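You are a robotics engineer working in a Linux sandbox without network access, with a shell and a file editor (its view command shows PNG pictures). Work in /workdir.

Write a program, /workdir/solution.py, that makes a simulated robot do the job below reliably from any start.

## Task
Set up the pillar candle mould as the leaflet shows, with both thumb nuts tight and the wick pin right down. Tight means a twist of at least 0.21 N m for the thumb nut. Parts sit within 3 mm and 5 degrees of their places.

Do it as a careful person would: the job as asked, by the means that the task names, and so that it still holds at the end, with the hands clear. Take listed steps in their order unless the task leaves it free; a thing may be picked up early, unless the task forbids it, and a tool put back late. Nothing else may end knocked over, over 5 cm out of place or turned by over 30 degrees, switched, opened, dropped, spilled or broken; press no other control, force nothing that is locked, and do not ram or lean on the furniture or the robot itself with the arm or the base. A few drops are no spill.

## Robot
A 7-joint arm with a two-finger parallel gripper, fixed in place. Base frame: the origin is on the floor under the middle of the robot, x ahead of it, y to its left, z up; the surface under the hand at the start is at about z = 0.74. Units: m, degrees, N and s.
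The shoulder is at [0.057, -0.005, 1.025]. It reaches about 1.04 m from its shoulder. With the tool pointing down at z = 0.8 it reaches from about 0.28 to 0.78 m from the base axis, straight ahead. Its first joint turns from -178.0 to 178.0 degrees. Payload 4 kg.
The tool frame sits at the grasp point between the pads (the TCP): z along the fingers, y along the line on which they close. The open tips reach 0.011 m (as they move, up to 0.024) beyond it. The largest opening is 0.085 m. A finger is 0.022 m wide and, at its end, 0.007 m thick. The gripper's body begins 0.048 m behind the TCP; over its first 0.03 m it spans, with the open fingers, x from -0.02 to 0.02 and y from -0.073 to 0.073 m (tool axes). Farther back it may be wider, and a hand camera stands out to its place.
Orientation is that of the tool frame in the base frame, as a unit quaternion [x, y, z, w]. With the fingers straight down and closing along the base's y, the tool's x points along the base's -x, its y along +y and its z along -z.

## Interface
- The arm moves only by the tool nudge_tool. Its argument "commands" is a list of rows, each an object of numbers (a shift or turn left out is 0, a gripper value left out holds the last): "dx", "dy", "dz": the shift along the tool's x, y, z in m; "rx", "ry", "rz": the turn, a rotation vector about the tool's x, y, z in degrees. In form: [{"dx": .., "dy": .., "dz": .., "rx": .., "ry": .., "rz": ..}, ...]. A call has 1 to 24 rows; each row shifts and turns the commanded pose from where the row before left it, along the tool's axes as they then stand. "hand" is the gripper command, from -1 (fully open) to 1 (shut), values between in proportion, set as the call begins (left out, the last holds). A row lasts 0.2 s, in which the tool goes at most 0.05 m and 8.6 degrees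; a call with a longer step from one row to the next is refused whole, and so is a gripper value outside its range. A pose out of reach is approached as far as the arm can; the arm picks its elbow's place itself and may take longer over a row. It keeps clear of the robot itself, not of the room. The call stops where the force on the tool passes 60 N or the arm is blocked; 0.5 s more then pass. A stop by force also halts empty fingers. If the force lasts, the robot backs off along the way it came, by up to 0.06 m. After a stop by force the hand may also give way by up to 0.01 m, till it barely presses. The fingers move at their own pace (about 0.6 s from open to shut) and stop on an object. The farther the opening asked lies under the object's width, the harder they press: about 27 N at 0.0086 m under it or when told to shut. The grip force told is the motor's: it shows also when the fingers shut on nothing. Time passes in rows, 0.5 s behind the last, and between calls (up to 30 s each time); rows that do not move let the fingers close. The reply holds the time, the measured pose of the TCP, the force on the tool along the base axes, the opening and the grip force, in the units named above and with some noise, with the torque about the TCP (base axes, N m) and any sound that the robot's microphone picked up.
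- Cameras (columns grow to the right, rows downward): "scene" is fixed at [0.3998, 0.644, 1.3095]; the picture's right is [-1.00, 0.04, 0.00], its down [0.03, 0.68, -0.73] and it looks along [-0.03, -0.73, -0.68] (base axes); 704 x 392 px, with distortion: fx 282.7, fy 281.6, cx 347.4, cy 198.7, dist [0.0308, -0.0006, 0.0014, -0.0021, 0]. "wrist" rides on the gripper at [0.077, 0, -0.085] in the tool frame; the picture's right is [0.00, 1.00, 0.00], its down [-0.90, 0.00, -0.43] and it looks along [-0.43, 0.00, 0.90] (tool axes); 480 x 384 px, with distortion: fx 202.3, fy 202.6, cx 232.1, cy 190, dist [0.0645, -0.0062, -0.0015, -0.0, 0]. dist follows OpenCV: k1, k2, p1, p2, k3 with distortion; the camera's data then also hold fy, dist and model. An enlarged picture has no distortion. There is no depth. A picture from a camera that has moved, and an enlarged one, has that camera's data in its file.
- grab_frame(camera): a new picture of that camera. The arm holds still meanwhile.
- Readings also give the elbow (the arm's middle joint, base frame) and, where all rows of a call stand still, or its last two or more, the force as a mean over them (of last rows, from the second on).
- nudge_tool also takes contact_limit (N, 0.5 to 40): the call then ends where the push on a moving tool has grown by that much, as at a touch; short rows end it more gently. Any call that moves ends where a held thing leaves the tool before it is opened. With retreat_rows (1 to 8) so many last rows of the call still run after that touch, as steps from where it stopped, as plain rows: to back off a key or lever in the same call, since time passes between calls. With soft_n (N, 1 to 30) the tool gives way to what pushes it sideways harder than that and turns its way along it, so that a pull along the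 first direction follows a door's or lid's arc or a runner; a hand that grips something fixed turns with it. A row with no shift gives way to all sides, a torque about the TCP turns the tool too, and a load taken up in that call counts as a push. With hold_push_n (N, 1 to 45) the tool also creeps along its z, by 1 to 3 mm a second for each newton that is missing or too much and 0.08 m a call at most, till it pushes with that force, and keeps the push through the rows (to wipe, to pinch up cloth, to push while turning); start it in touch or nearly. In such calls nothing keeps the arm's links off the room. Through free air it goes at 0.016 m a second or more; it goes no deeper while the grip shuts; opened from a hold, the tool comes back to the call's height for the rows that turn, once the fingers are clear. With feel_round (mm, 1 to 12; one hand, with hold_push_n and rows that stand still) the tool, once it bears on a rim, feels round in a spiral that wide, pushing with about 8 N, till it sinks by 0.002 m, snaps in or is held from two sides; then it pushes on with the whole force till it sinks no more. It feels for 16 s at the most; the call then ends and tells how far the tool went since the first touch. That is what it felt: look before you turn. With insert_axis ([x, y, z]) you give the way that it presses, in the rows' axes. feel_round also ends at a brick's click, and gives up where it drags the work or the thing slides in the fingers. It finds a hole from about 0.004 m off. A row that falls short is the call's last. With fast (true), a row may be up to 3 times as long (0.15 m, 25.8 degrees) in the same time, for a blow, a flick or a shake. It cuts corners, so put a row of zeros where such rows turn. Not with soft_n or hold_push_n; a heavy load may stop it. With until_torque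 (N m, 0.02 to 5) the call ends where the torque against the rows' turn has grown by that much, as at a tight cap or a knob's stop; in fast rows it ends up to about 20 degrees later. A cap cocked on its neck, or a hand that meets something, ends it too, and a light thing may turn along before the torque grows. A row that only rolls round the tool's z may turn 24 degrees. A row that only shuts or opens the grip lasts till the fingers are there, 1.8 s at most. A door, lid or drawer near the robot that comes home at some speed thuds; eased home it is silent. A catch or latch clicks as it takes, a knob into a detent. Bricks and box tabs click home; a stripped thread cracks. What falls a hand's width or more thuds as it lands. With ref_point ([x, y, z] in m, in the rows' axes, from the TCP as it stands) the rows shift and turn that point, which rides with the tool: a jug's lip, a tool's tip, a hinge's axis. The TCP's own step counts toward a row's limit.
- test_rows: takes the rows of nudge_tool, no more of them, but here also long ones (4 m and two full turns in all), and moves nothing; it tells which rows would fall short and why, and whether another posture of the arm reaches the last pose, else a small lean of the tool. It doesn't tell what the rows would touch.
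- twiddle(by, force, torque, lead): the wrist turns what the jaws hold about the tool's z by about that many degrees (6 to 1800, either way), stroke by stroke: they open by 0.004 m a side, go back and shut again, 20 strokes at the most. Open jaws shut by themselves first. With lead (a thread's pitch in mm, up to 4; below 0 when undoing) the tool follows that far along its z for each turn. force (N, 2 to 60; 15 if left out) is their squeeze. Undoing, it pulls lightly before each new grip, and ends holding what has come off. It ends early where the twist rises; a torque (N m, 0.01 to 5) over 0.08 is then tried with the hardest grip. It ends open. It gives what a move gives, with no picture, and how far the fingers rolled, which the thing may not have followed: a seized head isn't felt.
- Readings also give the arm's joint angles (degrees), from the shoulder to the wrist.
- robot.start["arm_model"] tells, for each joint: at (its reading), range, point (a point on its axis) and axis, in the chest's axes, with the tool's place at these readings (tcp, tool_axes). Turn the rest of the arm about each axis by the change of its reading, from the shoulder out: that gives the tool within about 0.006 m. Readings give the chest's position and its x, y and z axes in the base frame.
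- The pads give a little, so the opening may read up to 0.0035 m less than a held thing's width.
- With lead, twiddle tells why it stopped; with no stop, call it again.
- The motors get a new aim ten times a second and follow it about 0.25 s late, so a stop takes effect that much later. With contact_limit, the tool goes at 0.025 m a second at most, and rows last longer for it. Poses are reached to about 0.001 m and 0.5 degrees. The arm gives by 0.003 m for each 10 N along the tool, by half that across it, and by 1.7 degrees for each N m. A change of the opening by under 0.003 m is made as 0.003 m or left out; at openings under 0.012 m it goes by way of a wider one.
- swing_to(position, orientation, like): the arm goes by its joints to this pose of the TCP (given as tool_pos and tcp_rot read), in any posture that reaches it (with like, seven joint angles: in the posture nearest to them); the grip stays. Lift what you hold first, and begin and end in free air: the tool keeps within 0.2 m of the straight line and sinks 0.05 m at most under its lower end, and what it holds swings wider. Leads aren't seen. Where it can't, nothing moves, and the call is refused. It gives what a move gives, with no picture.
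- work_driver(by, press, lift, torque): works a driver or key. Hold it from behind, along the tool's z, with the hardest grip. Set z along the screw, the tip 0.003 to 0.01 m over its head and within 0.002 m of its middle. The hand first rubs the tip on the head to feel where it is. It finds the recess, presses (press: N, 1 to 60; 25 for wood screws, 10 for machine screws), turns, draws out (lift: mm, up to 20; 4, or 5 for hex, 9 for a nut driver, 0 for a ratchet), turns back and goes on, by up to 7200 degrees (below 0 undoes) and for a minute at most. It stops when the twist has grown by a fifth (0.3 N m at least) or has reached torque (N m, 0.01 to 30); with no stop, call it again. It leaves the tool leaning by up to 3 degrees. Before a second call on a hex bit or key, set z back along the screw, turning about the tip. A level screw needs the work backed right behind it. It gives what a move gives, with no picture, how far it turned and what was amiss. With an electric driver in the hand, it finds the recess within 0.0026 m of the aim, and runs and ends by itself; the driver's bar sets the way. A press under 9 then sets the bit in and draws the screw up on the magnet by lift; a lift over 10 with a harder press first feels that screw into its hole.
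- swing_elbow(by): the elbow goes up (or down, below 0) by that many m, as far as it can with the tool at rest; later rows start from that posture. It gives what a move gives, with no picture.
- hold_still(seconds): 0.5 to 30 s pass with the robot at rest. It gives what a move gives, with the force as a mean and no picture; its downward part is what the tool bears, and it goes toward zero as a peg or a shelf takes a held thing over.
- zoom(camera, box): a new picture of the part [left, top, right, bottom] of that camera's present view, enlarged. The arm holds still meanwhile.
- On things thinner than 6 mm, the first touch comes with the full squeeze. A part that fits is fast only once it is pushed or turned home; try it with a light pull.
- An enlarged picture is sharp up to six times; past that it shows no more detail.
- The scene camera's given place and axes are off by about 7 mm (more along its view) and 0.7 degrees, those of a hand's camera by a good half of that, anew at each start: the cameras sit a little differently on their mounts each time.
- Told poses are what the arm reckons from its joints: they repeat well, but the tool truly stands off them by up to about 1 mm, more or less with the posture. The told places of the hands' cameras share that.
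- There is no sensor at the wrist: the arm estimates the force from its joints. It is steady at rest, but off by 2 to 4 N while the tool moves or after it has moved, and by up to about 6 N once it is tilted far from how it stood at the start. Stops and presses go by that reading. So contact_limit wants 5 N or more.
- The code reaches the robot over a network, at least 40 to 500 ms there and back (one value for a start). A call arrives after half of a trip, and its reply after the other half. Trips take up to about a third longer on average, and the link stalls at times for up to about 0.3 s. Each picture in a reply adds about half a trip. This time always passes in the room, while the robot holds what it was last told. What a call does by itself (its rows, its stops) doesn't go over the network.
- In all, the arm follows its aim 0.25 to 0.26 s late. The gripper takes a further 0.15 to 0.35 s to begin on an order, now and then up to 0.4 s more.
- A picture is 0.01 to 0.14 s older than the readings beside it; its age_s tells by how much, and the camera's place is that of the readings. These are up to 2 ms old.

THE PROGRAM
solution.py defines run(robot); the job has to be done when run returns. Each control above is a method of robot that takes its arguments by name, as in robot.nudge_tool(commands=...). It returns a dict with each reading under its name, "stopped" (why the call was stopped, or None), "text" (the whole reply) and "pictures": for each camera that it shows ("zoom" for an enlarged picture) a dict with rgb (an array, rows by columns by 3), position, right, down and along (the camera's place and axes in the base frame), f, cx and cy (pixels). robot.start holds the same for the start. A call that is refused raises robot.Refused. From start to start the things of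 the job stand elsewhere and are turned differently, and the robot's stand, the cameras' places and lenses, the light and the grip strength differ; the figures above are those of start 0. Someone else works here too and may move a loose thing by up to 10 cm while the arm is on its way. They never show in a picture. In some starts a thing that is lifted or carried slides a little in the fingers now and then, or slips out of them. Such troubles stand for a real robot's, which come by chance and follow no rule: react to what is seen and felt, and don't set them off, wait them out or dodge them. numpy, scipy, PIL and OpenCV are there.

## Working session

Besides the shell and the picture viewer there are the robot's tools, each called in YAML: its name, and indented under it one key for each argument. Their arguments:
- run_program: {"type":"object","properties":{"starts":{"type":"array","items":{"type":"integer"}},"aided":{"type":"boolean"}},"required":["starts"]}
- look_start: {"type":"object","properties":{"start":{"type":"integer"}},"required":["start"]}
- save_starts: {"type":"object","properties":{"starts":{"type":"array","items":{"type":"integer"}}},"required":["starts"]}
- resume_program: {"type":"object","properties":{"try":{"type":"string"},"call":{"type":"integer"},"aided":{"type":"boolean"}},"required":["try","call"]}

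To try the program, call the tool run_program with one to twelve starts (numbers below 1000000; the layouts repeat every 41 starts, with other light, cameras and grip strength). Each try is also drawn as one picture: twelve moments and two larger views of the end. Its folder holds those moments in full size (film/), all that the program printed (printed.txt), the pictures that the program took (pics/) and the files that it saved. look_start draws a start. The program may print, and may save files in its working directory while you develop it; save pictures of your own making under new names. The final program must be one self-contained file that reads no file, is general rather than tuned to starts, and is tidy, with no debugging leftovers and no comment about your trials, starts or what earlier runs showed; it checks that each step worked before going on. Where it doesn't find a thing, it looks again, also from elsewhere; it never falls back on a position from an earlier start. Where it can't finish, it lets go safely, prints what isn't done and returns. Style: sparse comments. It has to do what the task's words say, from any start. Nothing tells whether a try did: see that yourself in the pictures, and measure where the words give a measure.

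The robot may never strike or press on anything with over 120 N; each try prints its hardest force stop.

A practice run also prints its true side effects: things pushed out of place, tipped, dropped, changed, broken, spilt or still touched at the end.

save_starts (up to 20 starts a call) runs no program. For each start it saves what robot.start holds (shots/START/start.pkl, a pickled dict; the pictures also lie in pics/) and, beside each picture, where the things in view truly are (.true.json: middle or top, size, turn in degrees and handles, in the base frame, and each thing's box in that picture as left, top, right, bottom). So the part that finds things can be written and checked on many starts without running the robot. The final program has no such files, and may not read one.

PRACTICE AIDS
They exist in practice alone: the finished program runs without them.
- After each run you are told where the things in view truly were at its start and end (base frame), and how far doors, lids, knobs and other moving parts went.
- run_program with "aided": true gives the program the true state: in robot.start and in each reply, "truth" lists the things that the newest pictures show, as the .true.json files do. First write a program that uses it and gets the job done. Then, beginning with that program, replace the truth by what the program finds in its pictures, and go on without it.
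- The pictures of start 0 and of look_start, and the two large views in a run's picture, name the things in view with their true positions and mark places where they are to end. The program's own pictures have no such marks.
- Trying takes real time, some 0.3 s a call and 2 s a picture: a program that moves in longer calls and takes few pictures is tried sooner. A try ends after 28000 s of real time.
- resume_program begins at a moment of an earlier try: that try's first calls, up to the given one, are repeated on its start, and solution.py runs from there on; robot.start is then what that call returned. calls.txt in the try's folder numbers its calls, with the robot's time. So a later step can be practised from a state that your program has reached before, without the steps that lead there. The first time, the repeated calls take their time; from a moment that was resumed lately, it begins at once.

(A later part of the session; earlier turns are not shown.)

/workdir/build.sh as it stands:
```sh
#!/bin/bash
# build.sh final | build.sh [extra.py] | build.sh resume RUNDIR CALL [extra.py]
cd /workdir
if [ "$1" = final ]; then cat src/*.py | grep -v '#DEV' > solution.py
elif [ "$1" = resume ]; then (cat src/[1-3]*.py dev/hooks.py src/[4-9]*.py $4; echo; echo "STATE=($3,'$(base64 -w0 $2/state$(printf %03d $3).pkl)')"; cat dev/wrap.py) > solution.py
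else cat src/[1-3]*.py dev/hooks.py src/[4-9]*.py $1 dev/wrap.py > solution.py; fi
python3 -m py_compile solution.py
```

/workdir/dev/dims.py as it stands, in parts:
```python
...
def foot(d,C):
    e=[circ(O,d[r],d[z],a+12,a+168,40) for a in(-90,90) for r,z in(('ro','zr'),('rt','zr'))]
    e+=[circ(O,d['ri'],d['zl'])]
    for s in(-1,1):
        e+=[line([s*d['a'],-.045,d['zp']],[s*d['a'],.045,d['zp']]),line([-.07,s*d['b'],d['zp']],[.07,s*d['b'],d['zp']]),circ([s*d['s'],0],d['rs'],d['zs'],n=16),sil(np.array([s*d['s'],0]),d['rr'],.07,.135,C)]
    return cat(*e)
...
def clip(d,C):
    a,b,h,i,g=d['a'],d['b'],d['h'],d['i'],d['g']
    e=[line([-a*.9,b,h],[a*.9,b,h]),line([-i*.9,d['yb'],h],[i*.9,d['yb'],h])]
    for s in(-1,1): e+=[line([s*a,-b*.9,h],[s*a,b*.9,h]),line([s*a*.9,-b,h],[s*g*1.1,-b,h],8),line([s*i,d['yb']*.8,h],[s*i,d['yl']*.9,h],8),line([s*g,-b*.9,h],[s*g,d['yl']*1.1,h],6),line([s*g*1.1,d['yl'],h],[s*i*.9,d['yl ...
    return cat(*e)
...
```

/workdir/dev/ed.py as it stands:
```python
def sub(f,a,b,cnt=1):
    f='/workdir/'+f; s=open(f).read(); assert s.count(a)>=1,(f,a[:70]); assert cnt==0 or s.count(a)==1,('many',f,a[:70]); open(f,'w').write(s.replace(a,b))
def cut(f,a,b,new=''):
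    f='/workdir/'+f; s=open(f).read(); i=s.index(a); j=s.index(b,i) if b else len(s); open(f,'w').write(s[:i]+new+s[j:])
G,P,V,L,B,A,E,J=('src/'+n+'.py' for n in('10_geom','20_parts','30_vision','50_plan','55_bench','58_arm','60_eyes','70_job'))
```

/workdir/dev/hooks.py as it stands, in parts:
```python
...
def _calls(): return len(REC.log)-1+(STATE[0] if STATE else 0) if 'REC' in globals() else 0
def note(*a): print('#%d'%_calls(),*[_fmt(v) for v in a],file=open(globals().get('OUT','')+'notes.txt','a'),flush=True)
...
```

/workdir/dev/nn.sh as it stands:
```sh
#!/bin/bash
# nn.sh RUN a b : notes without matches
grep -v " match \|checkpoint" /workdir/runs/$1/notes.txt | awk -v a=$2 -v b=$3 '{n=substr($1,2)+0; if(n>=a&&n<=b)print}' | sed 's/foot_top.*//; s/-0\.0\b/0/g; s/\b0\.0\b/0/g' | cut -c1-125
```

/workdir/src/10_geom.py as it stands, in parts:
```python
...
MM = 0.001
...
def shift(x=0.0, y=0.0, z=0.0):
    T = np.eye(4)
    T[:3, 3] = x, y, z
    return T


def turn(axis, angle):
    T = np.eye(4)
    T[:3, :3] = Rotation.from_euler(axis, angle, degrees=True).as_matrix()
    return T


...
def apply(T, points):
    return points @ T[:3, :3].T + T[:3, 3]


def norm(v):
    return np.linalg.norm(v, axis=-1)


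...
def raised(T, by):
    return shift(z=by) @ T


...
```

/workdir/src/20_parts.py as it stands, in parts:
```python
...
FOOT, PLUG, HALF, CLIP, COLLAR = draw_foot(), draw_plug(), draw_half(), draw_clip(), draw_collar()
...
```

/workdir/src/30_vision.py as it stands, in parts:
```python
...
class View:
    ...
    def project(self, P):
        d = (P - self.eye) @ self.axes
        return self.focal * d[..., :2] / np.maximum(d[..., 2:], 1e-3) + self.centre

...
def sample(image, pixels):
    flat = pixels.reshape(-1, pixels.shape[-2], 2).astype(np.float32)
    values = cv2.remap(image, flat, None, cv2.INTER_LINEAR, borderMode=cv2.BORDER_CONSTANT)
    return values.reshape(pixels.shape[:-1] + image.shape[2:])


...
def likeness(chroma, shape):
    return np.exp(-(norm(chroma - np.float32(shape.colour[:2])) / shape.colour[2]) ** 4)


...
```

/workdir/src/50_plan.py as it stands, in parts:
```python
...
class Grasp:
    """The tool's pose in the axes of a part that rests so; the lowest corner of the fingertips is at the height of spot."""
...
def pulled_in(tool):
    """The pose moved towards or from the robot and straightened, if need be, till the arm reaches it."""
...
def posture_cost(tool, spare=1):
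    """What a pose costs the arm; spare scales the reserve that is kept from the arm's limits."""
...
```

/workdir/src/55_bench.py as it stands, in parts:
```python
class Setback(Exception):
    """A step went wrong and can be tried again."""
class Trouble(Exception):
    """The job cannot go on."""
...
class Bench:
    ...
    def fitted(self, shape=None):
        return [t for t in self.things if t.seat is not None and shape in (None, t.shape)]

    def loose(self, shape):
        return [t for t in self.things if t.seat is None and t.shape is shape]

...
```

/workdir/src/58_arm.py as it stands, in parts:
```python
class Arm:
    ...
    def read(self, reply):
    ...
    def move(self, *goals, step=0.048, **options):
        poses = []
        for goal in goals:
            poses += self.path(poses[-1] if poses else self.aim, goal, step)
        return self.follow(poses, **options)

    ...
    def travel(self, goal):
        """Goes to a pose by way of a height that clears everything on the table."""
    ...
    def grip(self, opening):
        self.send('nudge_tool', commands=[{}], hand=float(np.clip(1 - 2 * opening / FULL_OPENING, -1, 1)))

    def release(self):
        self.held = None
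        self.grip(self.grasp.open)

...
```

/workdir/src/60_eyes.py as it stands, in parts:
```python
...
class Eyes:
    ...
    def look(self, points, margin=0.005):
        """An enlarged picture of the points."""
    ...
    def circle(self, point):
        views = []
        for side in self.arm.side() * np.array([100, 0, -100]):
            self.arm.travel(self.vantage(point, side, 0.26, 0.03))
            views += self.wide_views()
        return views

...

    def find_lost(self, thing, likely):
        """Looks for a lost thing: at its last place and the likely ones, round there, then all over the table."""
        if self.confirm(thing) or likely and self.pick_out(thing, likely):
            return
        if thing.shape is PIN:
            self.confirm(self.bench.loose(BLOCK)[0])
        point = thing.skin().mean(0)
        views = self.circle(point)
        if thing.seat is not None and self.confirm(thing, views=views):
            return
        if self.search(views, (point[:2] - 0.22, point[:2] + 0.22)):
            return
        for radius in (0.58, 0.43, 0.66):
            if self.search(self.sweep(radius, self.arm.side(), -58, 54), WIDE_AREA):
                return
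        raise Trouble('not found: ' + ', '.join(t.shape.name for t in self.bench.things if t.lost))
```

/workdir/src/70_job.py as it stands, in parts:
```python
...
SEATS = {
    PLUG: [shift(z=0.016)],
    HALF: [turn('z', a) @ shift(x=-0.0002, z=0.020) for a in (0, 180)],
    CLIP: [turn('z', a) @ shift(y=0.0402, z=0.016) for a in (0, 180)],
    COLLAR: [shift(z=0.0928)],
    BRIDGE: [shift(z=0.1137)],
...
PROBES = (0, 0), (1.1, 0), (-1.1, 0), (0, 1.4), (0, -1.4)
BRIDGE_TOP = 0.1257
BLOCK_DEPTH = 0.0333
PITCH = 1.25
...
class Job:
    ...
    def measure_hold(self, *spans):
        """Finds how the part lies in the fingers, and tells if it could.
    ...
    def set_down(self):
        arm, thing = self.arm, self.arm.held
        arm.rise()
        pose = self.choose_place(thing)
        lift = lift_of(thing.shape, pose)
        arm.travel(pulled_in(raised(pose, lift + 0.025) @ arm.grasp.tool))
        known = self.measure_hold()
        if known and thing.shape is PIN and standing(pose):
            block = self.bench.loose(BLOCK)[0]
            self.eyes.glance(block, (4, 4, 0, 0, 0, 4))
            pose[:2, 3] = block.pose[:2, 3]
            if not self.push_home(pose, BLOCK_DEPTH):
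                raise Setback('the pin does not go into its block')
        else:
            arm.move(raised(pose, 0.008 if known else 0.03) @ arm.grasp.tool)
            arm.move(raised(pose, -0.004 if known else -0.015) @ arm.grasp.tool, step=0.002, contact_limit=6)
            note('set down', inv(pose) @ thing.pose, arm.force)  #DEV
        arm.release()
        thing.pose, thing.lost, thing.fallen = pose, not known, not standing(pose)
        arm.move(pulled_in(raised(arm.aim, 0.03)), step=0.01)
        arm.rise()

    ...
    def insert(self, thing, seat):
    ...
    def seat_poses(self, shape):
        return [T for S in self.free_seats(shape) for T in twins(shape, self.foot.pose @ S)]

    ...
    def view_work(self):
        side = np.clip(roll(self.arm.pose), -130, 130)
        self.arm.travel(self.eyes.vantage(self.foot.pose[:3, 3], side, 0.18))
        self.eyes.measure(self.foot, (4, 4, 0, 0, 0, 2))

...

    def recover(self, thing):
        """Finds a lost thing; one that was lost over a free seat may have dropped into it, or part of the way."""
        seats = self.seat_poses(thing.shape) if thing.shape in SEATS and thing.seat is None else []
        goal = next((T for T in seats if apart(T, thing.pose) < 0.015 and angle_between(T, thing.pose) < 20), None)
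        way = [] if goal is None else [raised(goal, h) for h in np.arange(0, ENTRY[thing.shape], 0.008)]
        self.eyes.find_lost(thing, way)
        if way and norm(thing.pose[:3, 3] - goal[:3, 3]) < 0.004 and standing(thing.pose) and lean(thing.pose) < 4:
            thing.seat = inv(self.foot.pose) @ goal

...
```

```bash
cd /workdir && cat dev/x_slip.py; cat dev/wrap.py; cat src/10_geom.py | sed -n 30,140p
```

```text
_follow, _pick = Arm.follow, Job.pick
_slip = dict(left=None, done=set(), rng=None)
def _pick2(self, thing, plan):
    if _slip['rng'] is None:
        _slip['rng'] = np.random.default_rng(int(abs(self.eyes.lens['f']) * 1e3) + SEED)
    _slip['left'] = None
    _pick(self, thing, plan)
    i = self.bench.things.index(thing)
    if i not in _slip['done'] and not STATE:
        _slip['done'].add(i)
        if _slip['rng'].random() < ODDS.get(thing.shape.name, 0):
            _slip['left'] = _slip['rng'].uniform(0.03, 0.24)
def _follow2(self, poses, **options):
    if self.held and _slip['left'] is not None and not options:
        last = self.aim
        for k, T in enumerate(poses):
            _slip['left'] -= norm(T[:3, 3] - last[:3, 3]); last = T
            if _slip['left'] < 0:
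                _slip['left'] = None
                if k: _follow(self, poses[:k])
                thing = self.held
                self.robot.nudge_tool(commands=[self.row(T) for T in poses[k:k + 3]], hand=float(max(-1, 1 - 2 * (self.opening + 0.012) / FULL_OPENING)))
                self.grip(0)
                self.aim, self.samples = self.pose.copy(), 1
                thing.pose = poses[min(k + 1, len(poses) - 1)] @ inv(self.grasp.tool)
                thing.lost, self.held = True, None
                note('INJECTED', thing.shape.name, thing.pose)
                raise Setback(f'injected slip of the {thing.shape.name}')
    return _follow(self, poses, **options)
Arm.follow, Job.pick = _follow2, _pick2
SEED = 3
ODDS = dict(plug=0.4, half=0.3, clip=0.1, collar=0.6, bridge=0.6, nut=0.5, pin=1.0)


# ---- development recorder
import pickle as _pk
class _Rec:
    def __init__(s, robot):
        s._r=robot; s.start=robot.start; s.Refused=robot.Refused; s.log=[('start',{},s._strip(robot.start))]
    def _strip(s,rep):
        r=dict(rep); r['pictures']={k:{a:b for a,b in p.items() if a!='rgb'} for k,p in rep.get('pictures',{}).items()}
        for k in('scene','wrist'): r.pop(k,None)
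        return r
    def __getattr__(s,name):
        def f(**kw):
            try: rep=getattr(s._r,name)(**kw)
            except s.Refused as e:
                s.log.append((name,kw,str(e))); raise
            s.log.append((name,kw,s._strip(rep))); return rep
        return f
_run=run
def run(robot):
    if STATE:
        import base64
        robot.start.setdefault('pictures',{})
        robot.start['pictures']['wrist']=dict(_pk.loads(base64.b64decode(STATE[1]))['lens'],rgb=np.zeros((384,480,3),np.uint8))
    rec=_Rec(robot)
    globals()['REC']=rec
    try: _run(rec)
    finally: _pk.dump(rec.log,open('log.pkl','wb'))
def turn(axis, angle):
    T = np.eye(4)
    T[:3, :3] = Rotation.from_euler(axis, angle, degrees=True).as_matrix()
    return T


def twists(deltas):
    """Poses from rows of (shift, rotation vector in radians)."""
    deltas = np.atleast_2d(deltas)
    T = np.tile(np.eye(4), (len(deltas), 1, 1))
    T[:, :3, :3] = Rotation.from_rotvec(deltas[:, 3:]).as_matrix()
    T[:, :3, 3] = deltas[:, :3]
    return T


def untwist(T):
    return np.r_[T[:3, 3], Rotation.from_matrix(T[:3, :3]).as_rotvec()]


def inv(T):
    return np.linalg.inv(T)


def apply(T, points):
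    return points @ T[:3, :3].T + T[:3, 3]


def norm(v):
    return np.linalg.norm(v, axis=-1)


def wrap(angle):
    return (angle + 180) % 360 - 180


def heading(T):
    return np.degrees(np.arctan2(T[1, 0], T[0, 0]))


def lean(T):
    return np.degrees(np.arccos(min(1.0, abs(T[2, 2]))))


def standing(T):
    return T[2, 2] > 0.75


def angle_between(A, B):
    return np.degrees(Rotation.from_matrix(A[:3, :3].T @ B[:3, :3]).magnitude())


def apart(A, B):
    return norm(A[:2, 3] - B[:2, 3])


def azimuth(point):
    return np.degrees(np.arctan2(point[1] - SHOULDER[1], point[0] - SHOULDER[0]))


def raised(T, by):
    return shift(z=by) @ T


def hand_down(point, yaw):
    """Tool pose with the fingers straight down and the camera's side towards yaw."""
    return shift(*point) @ turn('z', yaw) @ turn('x', 180)


def roll(tool):
    """How far the camera's side is turned from pointing away from the robot: about the last joint's angle."""
    upright = Rotation.align_vectors([[0, 0, -1]], [tool[:3, 2]])[0].apply(tool[:3, 0])
    return wrap(np.degrees(np.arctan2(upright[1], upright[0])) - azimuth(wrist(tool)))


def wrist(tool):
    return tool[:3, 3] - WRIST_TO_TCP * tool[:3, 2]


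def stretch(tool):
    return norm(wrist(tool) - SHOULDER)


def bend(tool):
    """The turn from the forearm's direction to the tool's with the elbow on top, as a rotation vector in degrees."""
    arm = wrist(tool) - SHOULDER
    length = norm(arm)
    drop = np.arccos(np.clip((length ** 2 + FOREARM ** 2 - UPPER_ARM ** 2) / (2 * length * FOREARM), -1, 1))
    pitch = np.arctan2(arm[2], norm(arm[:2])) - drop
    forearm = np.r_[np.cos(pitch) * arm[:2] / norm(arm[:2]), np.sin(pitch)]
    return Rotation.align_vectors([tool[:3, 2]], [forearm])[0].as_rotvec(degrees=True)


def tool_at(joints):
    """The tool's pose at these joint angles, roughly."""
    T = shift(*SHOULDER)
    for axis, angle, length in zip('zyzyzyz', joints * np.array([1, 1, -1, 1, -1, 1, -1]), (0, 0, UPPER_ARM, 0, FOREARM, 0, WRIST_TO_TCP)):
        T = T @ turn(axis, angle) @ shift(z=length)
    return T @ turn('z', 180)


def tip_reach(opening):
    """How far the fingertips stand beyond the TCP at an opening."""
    return np.sqrt(0.05715 ** 2 - (opening / 2 - 0.005) ** 2) - 0.0321
```

```bash
cd /workdir && cat > /tmp/e.py <<'EOF'
exec(open('/workdir/dev/ed.py').read())
sub(E,'''    def find_lost(self, thing, likely):''','''    def peer_inside(self, shape):
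        """The points of the mould's mouth, in the foot's axes, that show a part's colour; one for each square mm."""
        grid = np.mgrid[-22:23, -22:23].reshape(2, -1).T * MM
        points = np.insert(grid[norm(grid) < 0.0225], 2, 0.094, 1)
        placed = apply(self.bench.foot.pose, points)
        view = self.look(placed, 0.02)
        chosen = likeness(sample(view.chroma, view.project(placed)), shape) > 0.6
        note('inside', chosen.sum()); cv2.imwrite('in%03d.png' % _calls(), functools.reduce(lambda im, u: cv2.circle(im, tuple(map(int, u)), 0, (0, 255, 0), -1), view.project(placed[chosen]), view.image[..., ::-1].astype(np.uint8).copy()))  #DEV
        return points[chosen]

    def find_lost(self, thing, likely):''')
sub(J,'''    def recover(self, thing):''','''    def fish_out(self, clip):
        """Takes a clip that has dropped into the open mould back to the table; tells if one had."""
        arm = self.arm
        self.view_work()
        seen = self.eyes.peer_inside(CLIP)
        if len(seen) < 70:
            return False
        options = []
        for yaw in range(0, 360, 10):
            along, across = abs(apply(turn('z', -yaw), seen)[:, :2]).T
            half_width = np.percentile(across[along < 0.013], 98) if (along < 0.011).sum() > 20 else FINGER_ROOM
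            grasp = Grasp((0, 0, 0.043), yaw, 0, 0.018, min(half_width, 0.012) + FINGER_ROOM - 0.018, 0.008)
            tool = self.foot.pose @ shift(z=PLUG_TOP) @ grasp.tool
            tried = sum(abs(T[:3, 1] @ tool[:3, 1]) > 0.97 for T in clip.failed_grips)
            options.append((half_width / MM + posture_cost(tool, 0.3) / 10 + 3 * tried, tool, grasp))
        _, tool, arm.grasp = min(options, key=lambda option: option[0])
        note('fish', _, arm.grasp.open)  #DEV
        clip.failed_grips.append(tool)
        for half in self.bench.fitted(HALF):
            half.finished = False
        arm.grip(arm.grasp.open)
        arm.travel(raised(tool, 0.026))
        arm.move(tool, step=0.002, contact_limit=7)
        arm.grip(0)
        note('fished', arm.pose[:3, 3] - tool[:3, 3], arm.opening)  #DEV
        if arm.opening < 0.01:
            raise Setback('the fingers missed the clip in the mould')
        arm.held, arm.grasp.width, arm.grasp.open = clip, arm.opening, arm.opening + 0.014
        arm.move(raised(tool, 0.07), step=0.005)
        clip.failed_grips.clear()
        self.set_down()
        return True

    def recover(self, thing):''')
sub(J,'''        seats = self.seat_poses(thing.shape) if thing.shape in SEATS''','''        if thing.shape is CLIP and not self.bench.loose(HALF) and self.bench.loose(COLLAR) and self.fish_out(thing):
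            return
        seats = self.seat_poses(thing.shape) if thing.shape in SEATS''')
sub(J,"        known = self.measure_hold()\n","        known = not thing.lost and self.measure_hold()\n")
sub(J,"BRIDGE_TOP = 0.1257\n","PLUG_TOP, BRIDGE_TOP = 0.038, 0.1257\n# How far from the mould's axis a pad can stand inside it.\nFINGER_ROOM = 0.0145\n")
EOF
python3 /tmp/e.py
cat > dev/x_drop.py <<'EOF'

_fh = Job.fit_held
_drop = dict(n=0, rng=np.random.default_rng(5))
def _fh2(self):
    arm = self.arm
    if arm.held.shape is CLIP:
        if _drop['n'] >= DROPS: raise Trouble('dev stop')
        _drop['n'] += 1
        r = _drop['rng']; thing = arm.held
        off = r.uniform(-0.007, 0.007, 2); tilt = r.uniform(-14, 14)
        tools = [self.foot.pose @ shift(*off, 0.16) @ turn('z', a) @ shift(z=0.02) @ turn('x', tilt) @ shift(z=-0.02) @ arm.grasp.tool for a in r.uniform(0, 360, 4)]
        tool = min(tools, key=posture_cost)
        arm.travel(pulled_in(tool))
        arm.release(); arm.grip(0)
        thing.lost = True
        note('INJECTED', off * 1000, tilt)
        return
    _fh(self)
Job.fit_held = _fh2
DROPS = 5
EOF
ls runs/043_start96/state1* ; ./build.sh resume runs/043_start96 103 dev/x_drop.py
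```

```text
runs/043_start96/state100.pkl
runs/043_start96/state103.pkl
runs/043_start96/state122.pkl
runs/043_start96/state134.pkl
runs/043_start96/state154.pkl
runs/043_start96/state167.pkl
runs/043_start96/state171.pkl
runs/043_start96/state175.pkl
runs/043_start96/state185.pkl
runs/043_start96/state196.pkl
```

resume_program:
  try: "043_start96"
  call: 103

```text
start 96: the program ran to its end; ended at 735 s after 312 calls; force stops 0; side effects: pm clip0 is still touched; picture: runs/048_start96/film.png
truly, at the start (base frame, m): mould foot middle [0.47, 0.188, 0.81], turned -88.0 degrees; mould plug middle [0.347, 0.328, 0.751], turned 0.0 degrees; mould half middle [0.613, 0.096, 0.78], turned 18.0 degrees; mould clip middle [0.546, 0.009, 0.77], turned -100.0 degrees; mould half middle [0.618, 0.201, 0.78], turned -117.0 degrees; mould clip middle [0.486, 0.016, 0.77], turned -69.0 degrees; pouring collar middle [0.53, 0.343, 0.75], turned 86.0 degrees; mould bridge middle [0.374, 0.148, 0.751], turned -95.0 degrees; wick pin middle [0.5, -0.11, 0.81], turned -122.0 degrees; thumb nut middle [0.314, 0.137, 0.748], turned -39.0 degrees; thumb nut middle [0.439, 0.047, 0.748], turned 63.0 degrees
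truly, at the end (base frame, m): mould foot middle [0.47, 0.188, 0.81], turned -88.0 degrees; mould half middle [0.47, 0.173, 0.8], turned -88.0 degrees; mould clip middle [0.483, 0.478, 1.03], turned 52.0 degrees; mould half middle [0.469, 0.202, 0.8], turned 92.0 degrees; mould clip middle [0.486, 0.016, 0.77], turned -69.0 degrees; pouring collar middle [0.53, 0.343, 0.75], turned 86.0 degrees; mould bridge middle [0.374, 0.148, 0.751], turned -95.0 degrees; wick pin middle [0.5, -0.11, 0.81], turned -122.0 degrees; thumb nut middle [0.314, 0.137, 0.748], turned -39.0 degrees; thumb nut middle [0.439, 0.047, 0.748], turned 63.0 degrees
Trying again: the fingers missed the clip in the mould.
Trying again: the arm was stopped on its way: stopped in row 3: the held thing left the tool; the commanded pose is now the measured one.
Trying again: the fingers missed the clip in the mould.
Trying again: the arm was stopped on its way: stopped in row 3: the held thing left the tool; the commanded pose is now the measured one.
Trying again: the fingers missed the clip in the mould.
Trying again: the arm was stopped on its way: stopped in row 3: the held thing left the tool; the commanded pose is now the measured one.
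Trying again: the fingers missed the clip in the mould.
Traceback (most recent call last):
  File "solution.py", line 2096, in run
    job.assemble()
    ~~~~~~~~~~~~^^
  File "solution.py", line 2059, in assemble
    if not self.next_step():
           ~~~~~~~~~~~~~~^^
  File "solution.py", line 2026, in next_step
    self.recover(next(t for t in bench.things if t.lost))
    ~~~~~~~~~~~~^^^^^^^^^^^^^^^^^^^^^^^^^^^^^^^^^^^^^^^^^
  File "solution.py", line 2015, in recover
    self.eyes.find_lost(thing, way)
    ~~~~~~~~~~~~~~~~~~~^^^^^^^^^^^^
  File "solution.py", line 1519, in find_lost
    raise Trouble('not found: ' + ', '.join(t.shape.name for t in self.bench.things if t.lost))
<run_path>.Trouble: not found: clip
Stopped: not found: clip. Not done: collar, nut, nut, pin, clip, clip, bridge, half, half.
```

```bash
cd /workdir; dev/nn.sh 048_start96 0 500 | grep -E "INJ|inside|fish|SETBACK|stopped|set down" | cut -c1-150; python3 - <<'EOF'
import cv2,glob,numpy as np
fs=sorted(glob.glob('/workdir/runs/048_start96/in*.png'))[:12]
ims=[]
for f in fs:
    im=cv2.resize(cv2.imread(f),(400,320)); cv2.putText(im,f[-7:-4],(5,20),0,0.7,(0,255,255),2); ims.append(im)
while len(ims)%4: ims.append(ims[0]*0)
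cv2.imwrite('/workdir/dev/v.png',np.vstack([np.hstack(ims[i:i+4]) for i in range(0,len(ims),4)]))
EOF
```

```text
#125 INJECTED [4.3 4.3] 0.429
#128 inside 243
#128 fish 15.6 0.0265
#131 stopped stopped in row 9: the force on the tool changed by as much a [-1.1 0.7 1.4]
#132 fished [0.7 1.0 17.7]mm 0
#132 SETBACK the fingers missed the clip in the mould
#134 stopped stopped in row 3: the held thing left the tool; the commande [1.0 0.1 -2.0]
#134 SETBACK the arm was stopped on its way: stopped in row 3: the held thing left the tool; the commanded pose is now the me
#137 inside 264
#137 fish 14.8 0.0265
#140 stopped stopped in row 9: the force on the tool changed by as much a [-0.5 0 1.2]
#141 fished [0.6 0.6 16.8]mm 0
#141 SETBACK the fingers missed the clip in the mould
#143 stopped stopped in row 3: the held thing left the tool; the commande [-0.2 1.3 0.6]
#143 SETBACK the arm was stopped on its way: stopped in row 3: the held thing left the tool; the commanded pose is now the me
#146 inside 441
#146 fish 20.7 0.0265
#149 stopped stopped in row 9: the force on the tool changed by as much a [1.4 0.4 2.3]
#150 fished [0.5 0.4 17.6]mm 0
#150 SETBACK the fingers missed the clip in the mould
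#152 stopped stopped in row 3: the held thing left the tool; the commande [-0.2 0.5 -1.9]
#152 SETBACK the arm was stopped on its way: stopped in row 3: the held thing left the tool; the commanded pose is now the me
#155 inside 333
#155 fish 9.51 0.024
#159 fished [-0.1 0.1 0.5]mm 0.018
#164 stopped stopped in row 19: the force on the tool changed by as much  [1.0 0.1 0]
#164 set down <-0.8 -0.7 0.3|0.1 0.1 -0.1> [1.0 0.1 0]
#170 inside 0
#206 stopped stopped in row 7: the force on the tool changed by as much a [0.9 2.0 0.5]
#206 set down <-0.5 -0.2 1.1|-0.1 0 0> [0.9 2.0 0.5]
#231 INJECTED [-6.4 -6.3] 14
#234 inside 261
#234 fish 18.7 0.0265
#237 stopped stopped in row 12: the force on the tool changed by as much  [-2.5 0.4 0.3]
#238 fished [-0.5 1.0 11.9]mm 0.014
#243 stopped stopped in row 11: the force on the tool changed by as much  [0.3 -0.5 0.3]
#243 set down <0.4 0.3 13.7|0.1 0.1 0.1> [0.3 -0.5 0.3]
#249 inside 0
#284 stopped stopped in row 6: the force on the tool changed by as much a [-1.7 3.0 -1.4]
#284 set down <0.2 -0.3 0.3|0.2 0.1 0> [-1.7 3.0 -1.4]
#309 INJECTED [5.6 4.8] -3.01
#312 inside 296
#312 fish 12 0.0265
#315 stopped stopped in row 10: the force on the tool changed by as much  [1.0 1.2 0.8]
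#316 fished [0.4 1.0 12.0]mm 0.0056
#316 SETBACK the fingers missed the clip in the mould
#319 inside 0
```

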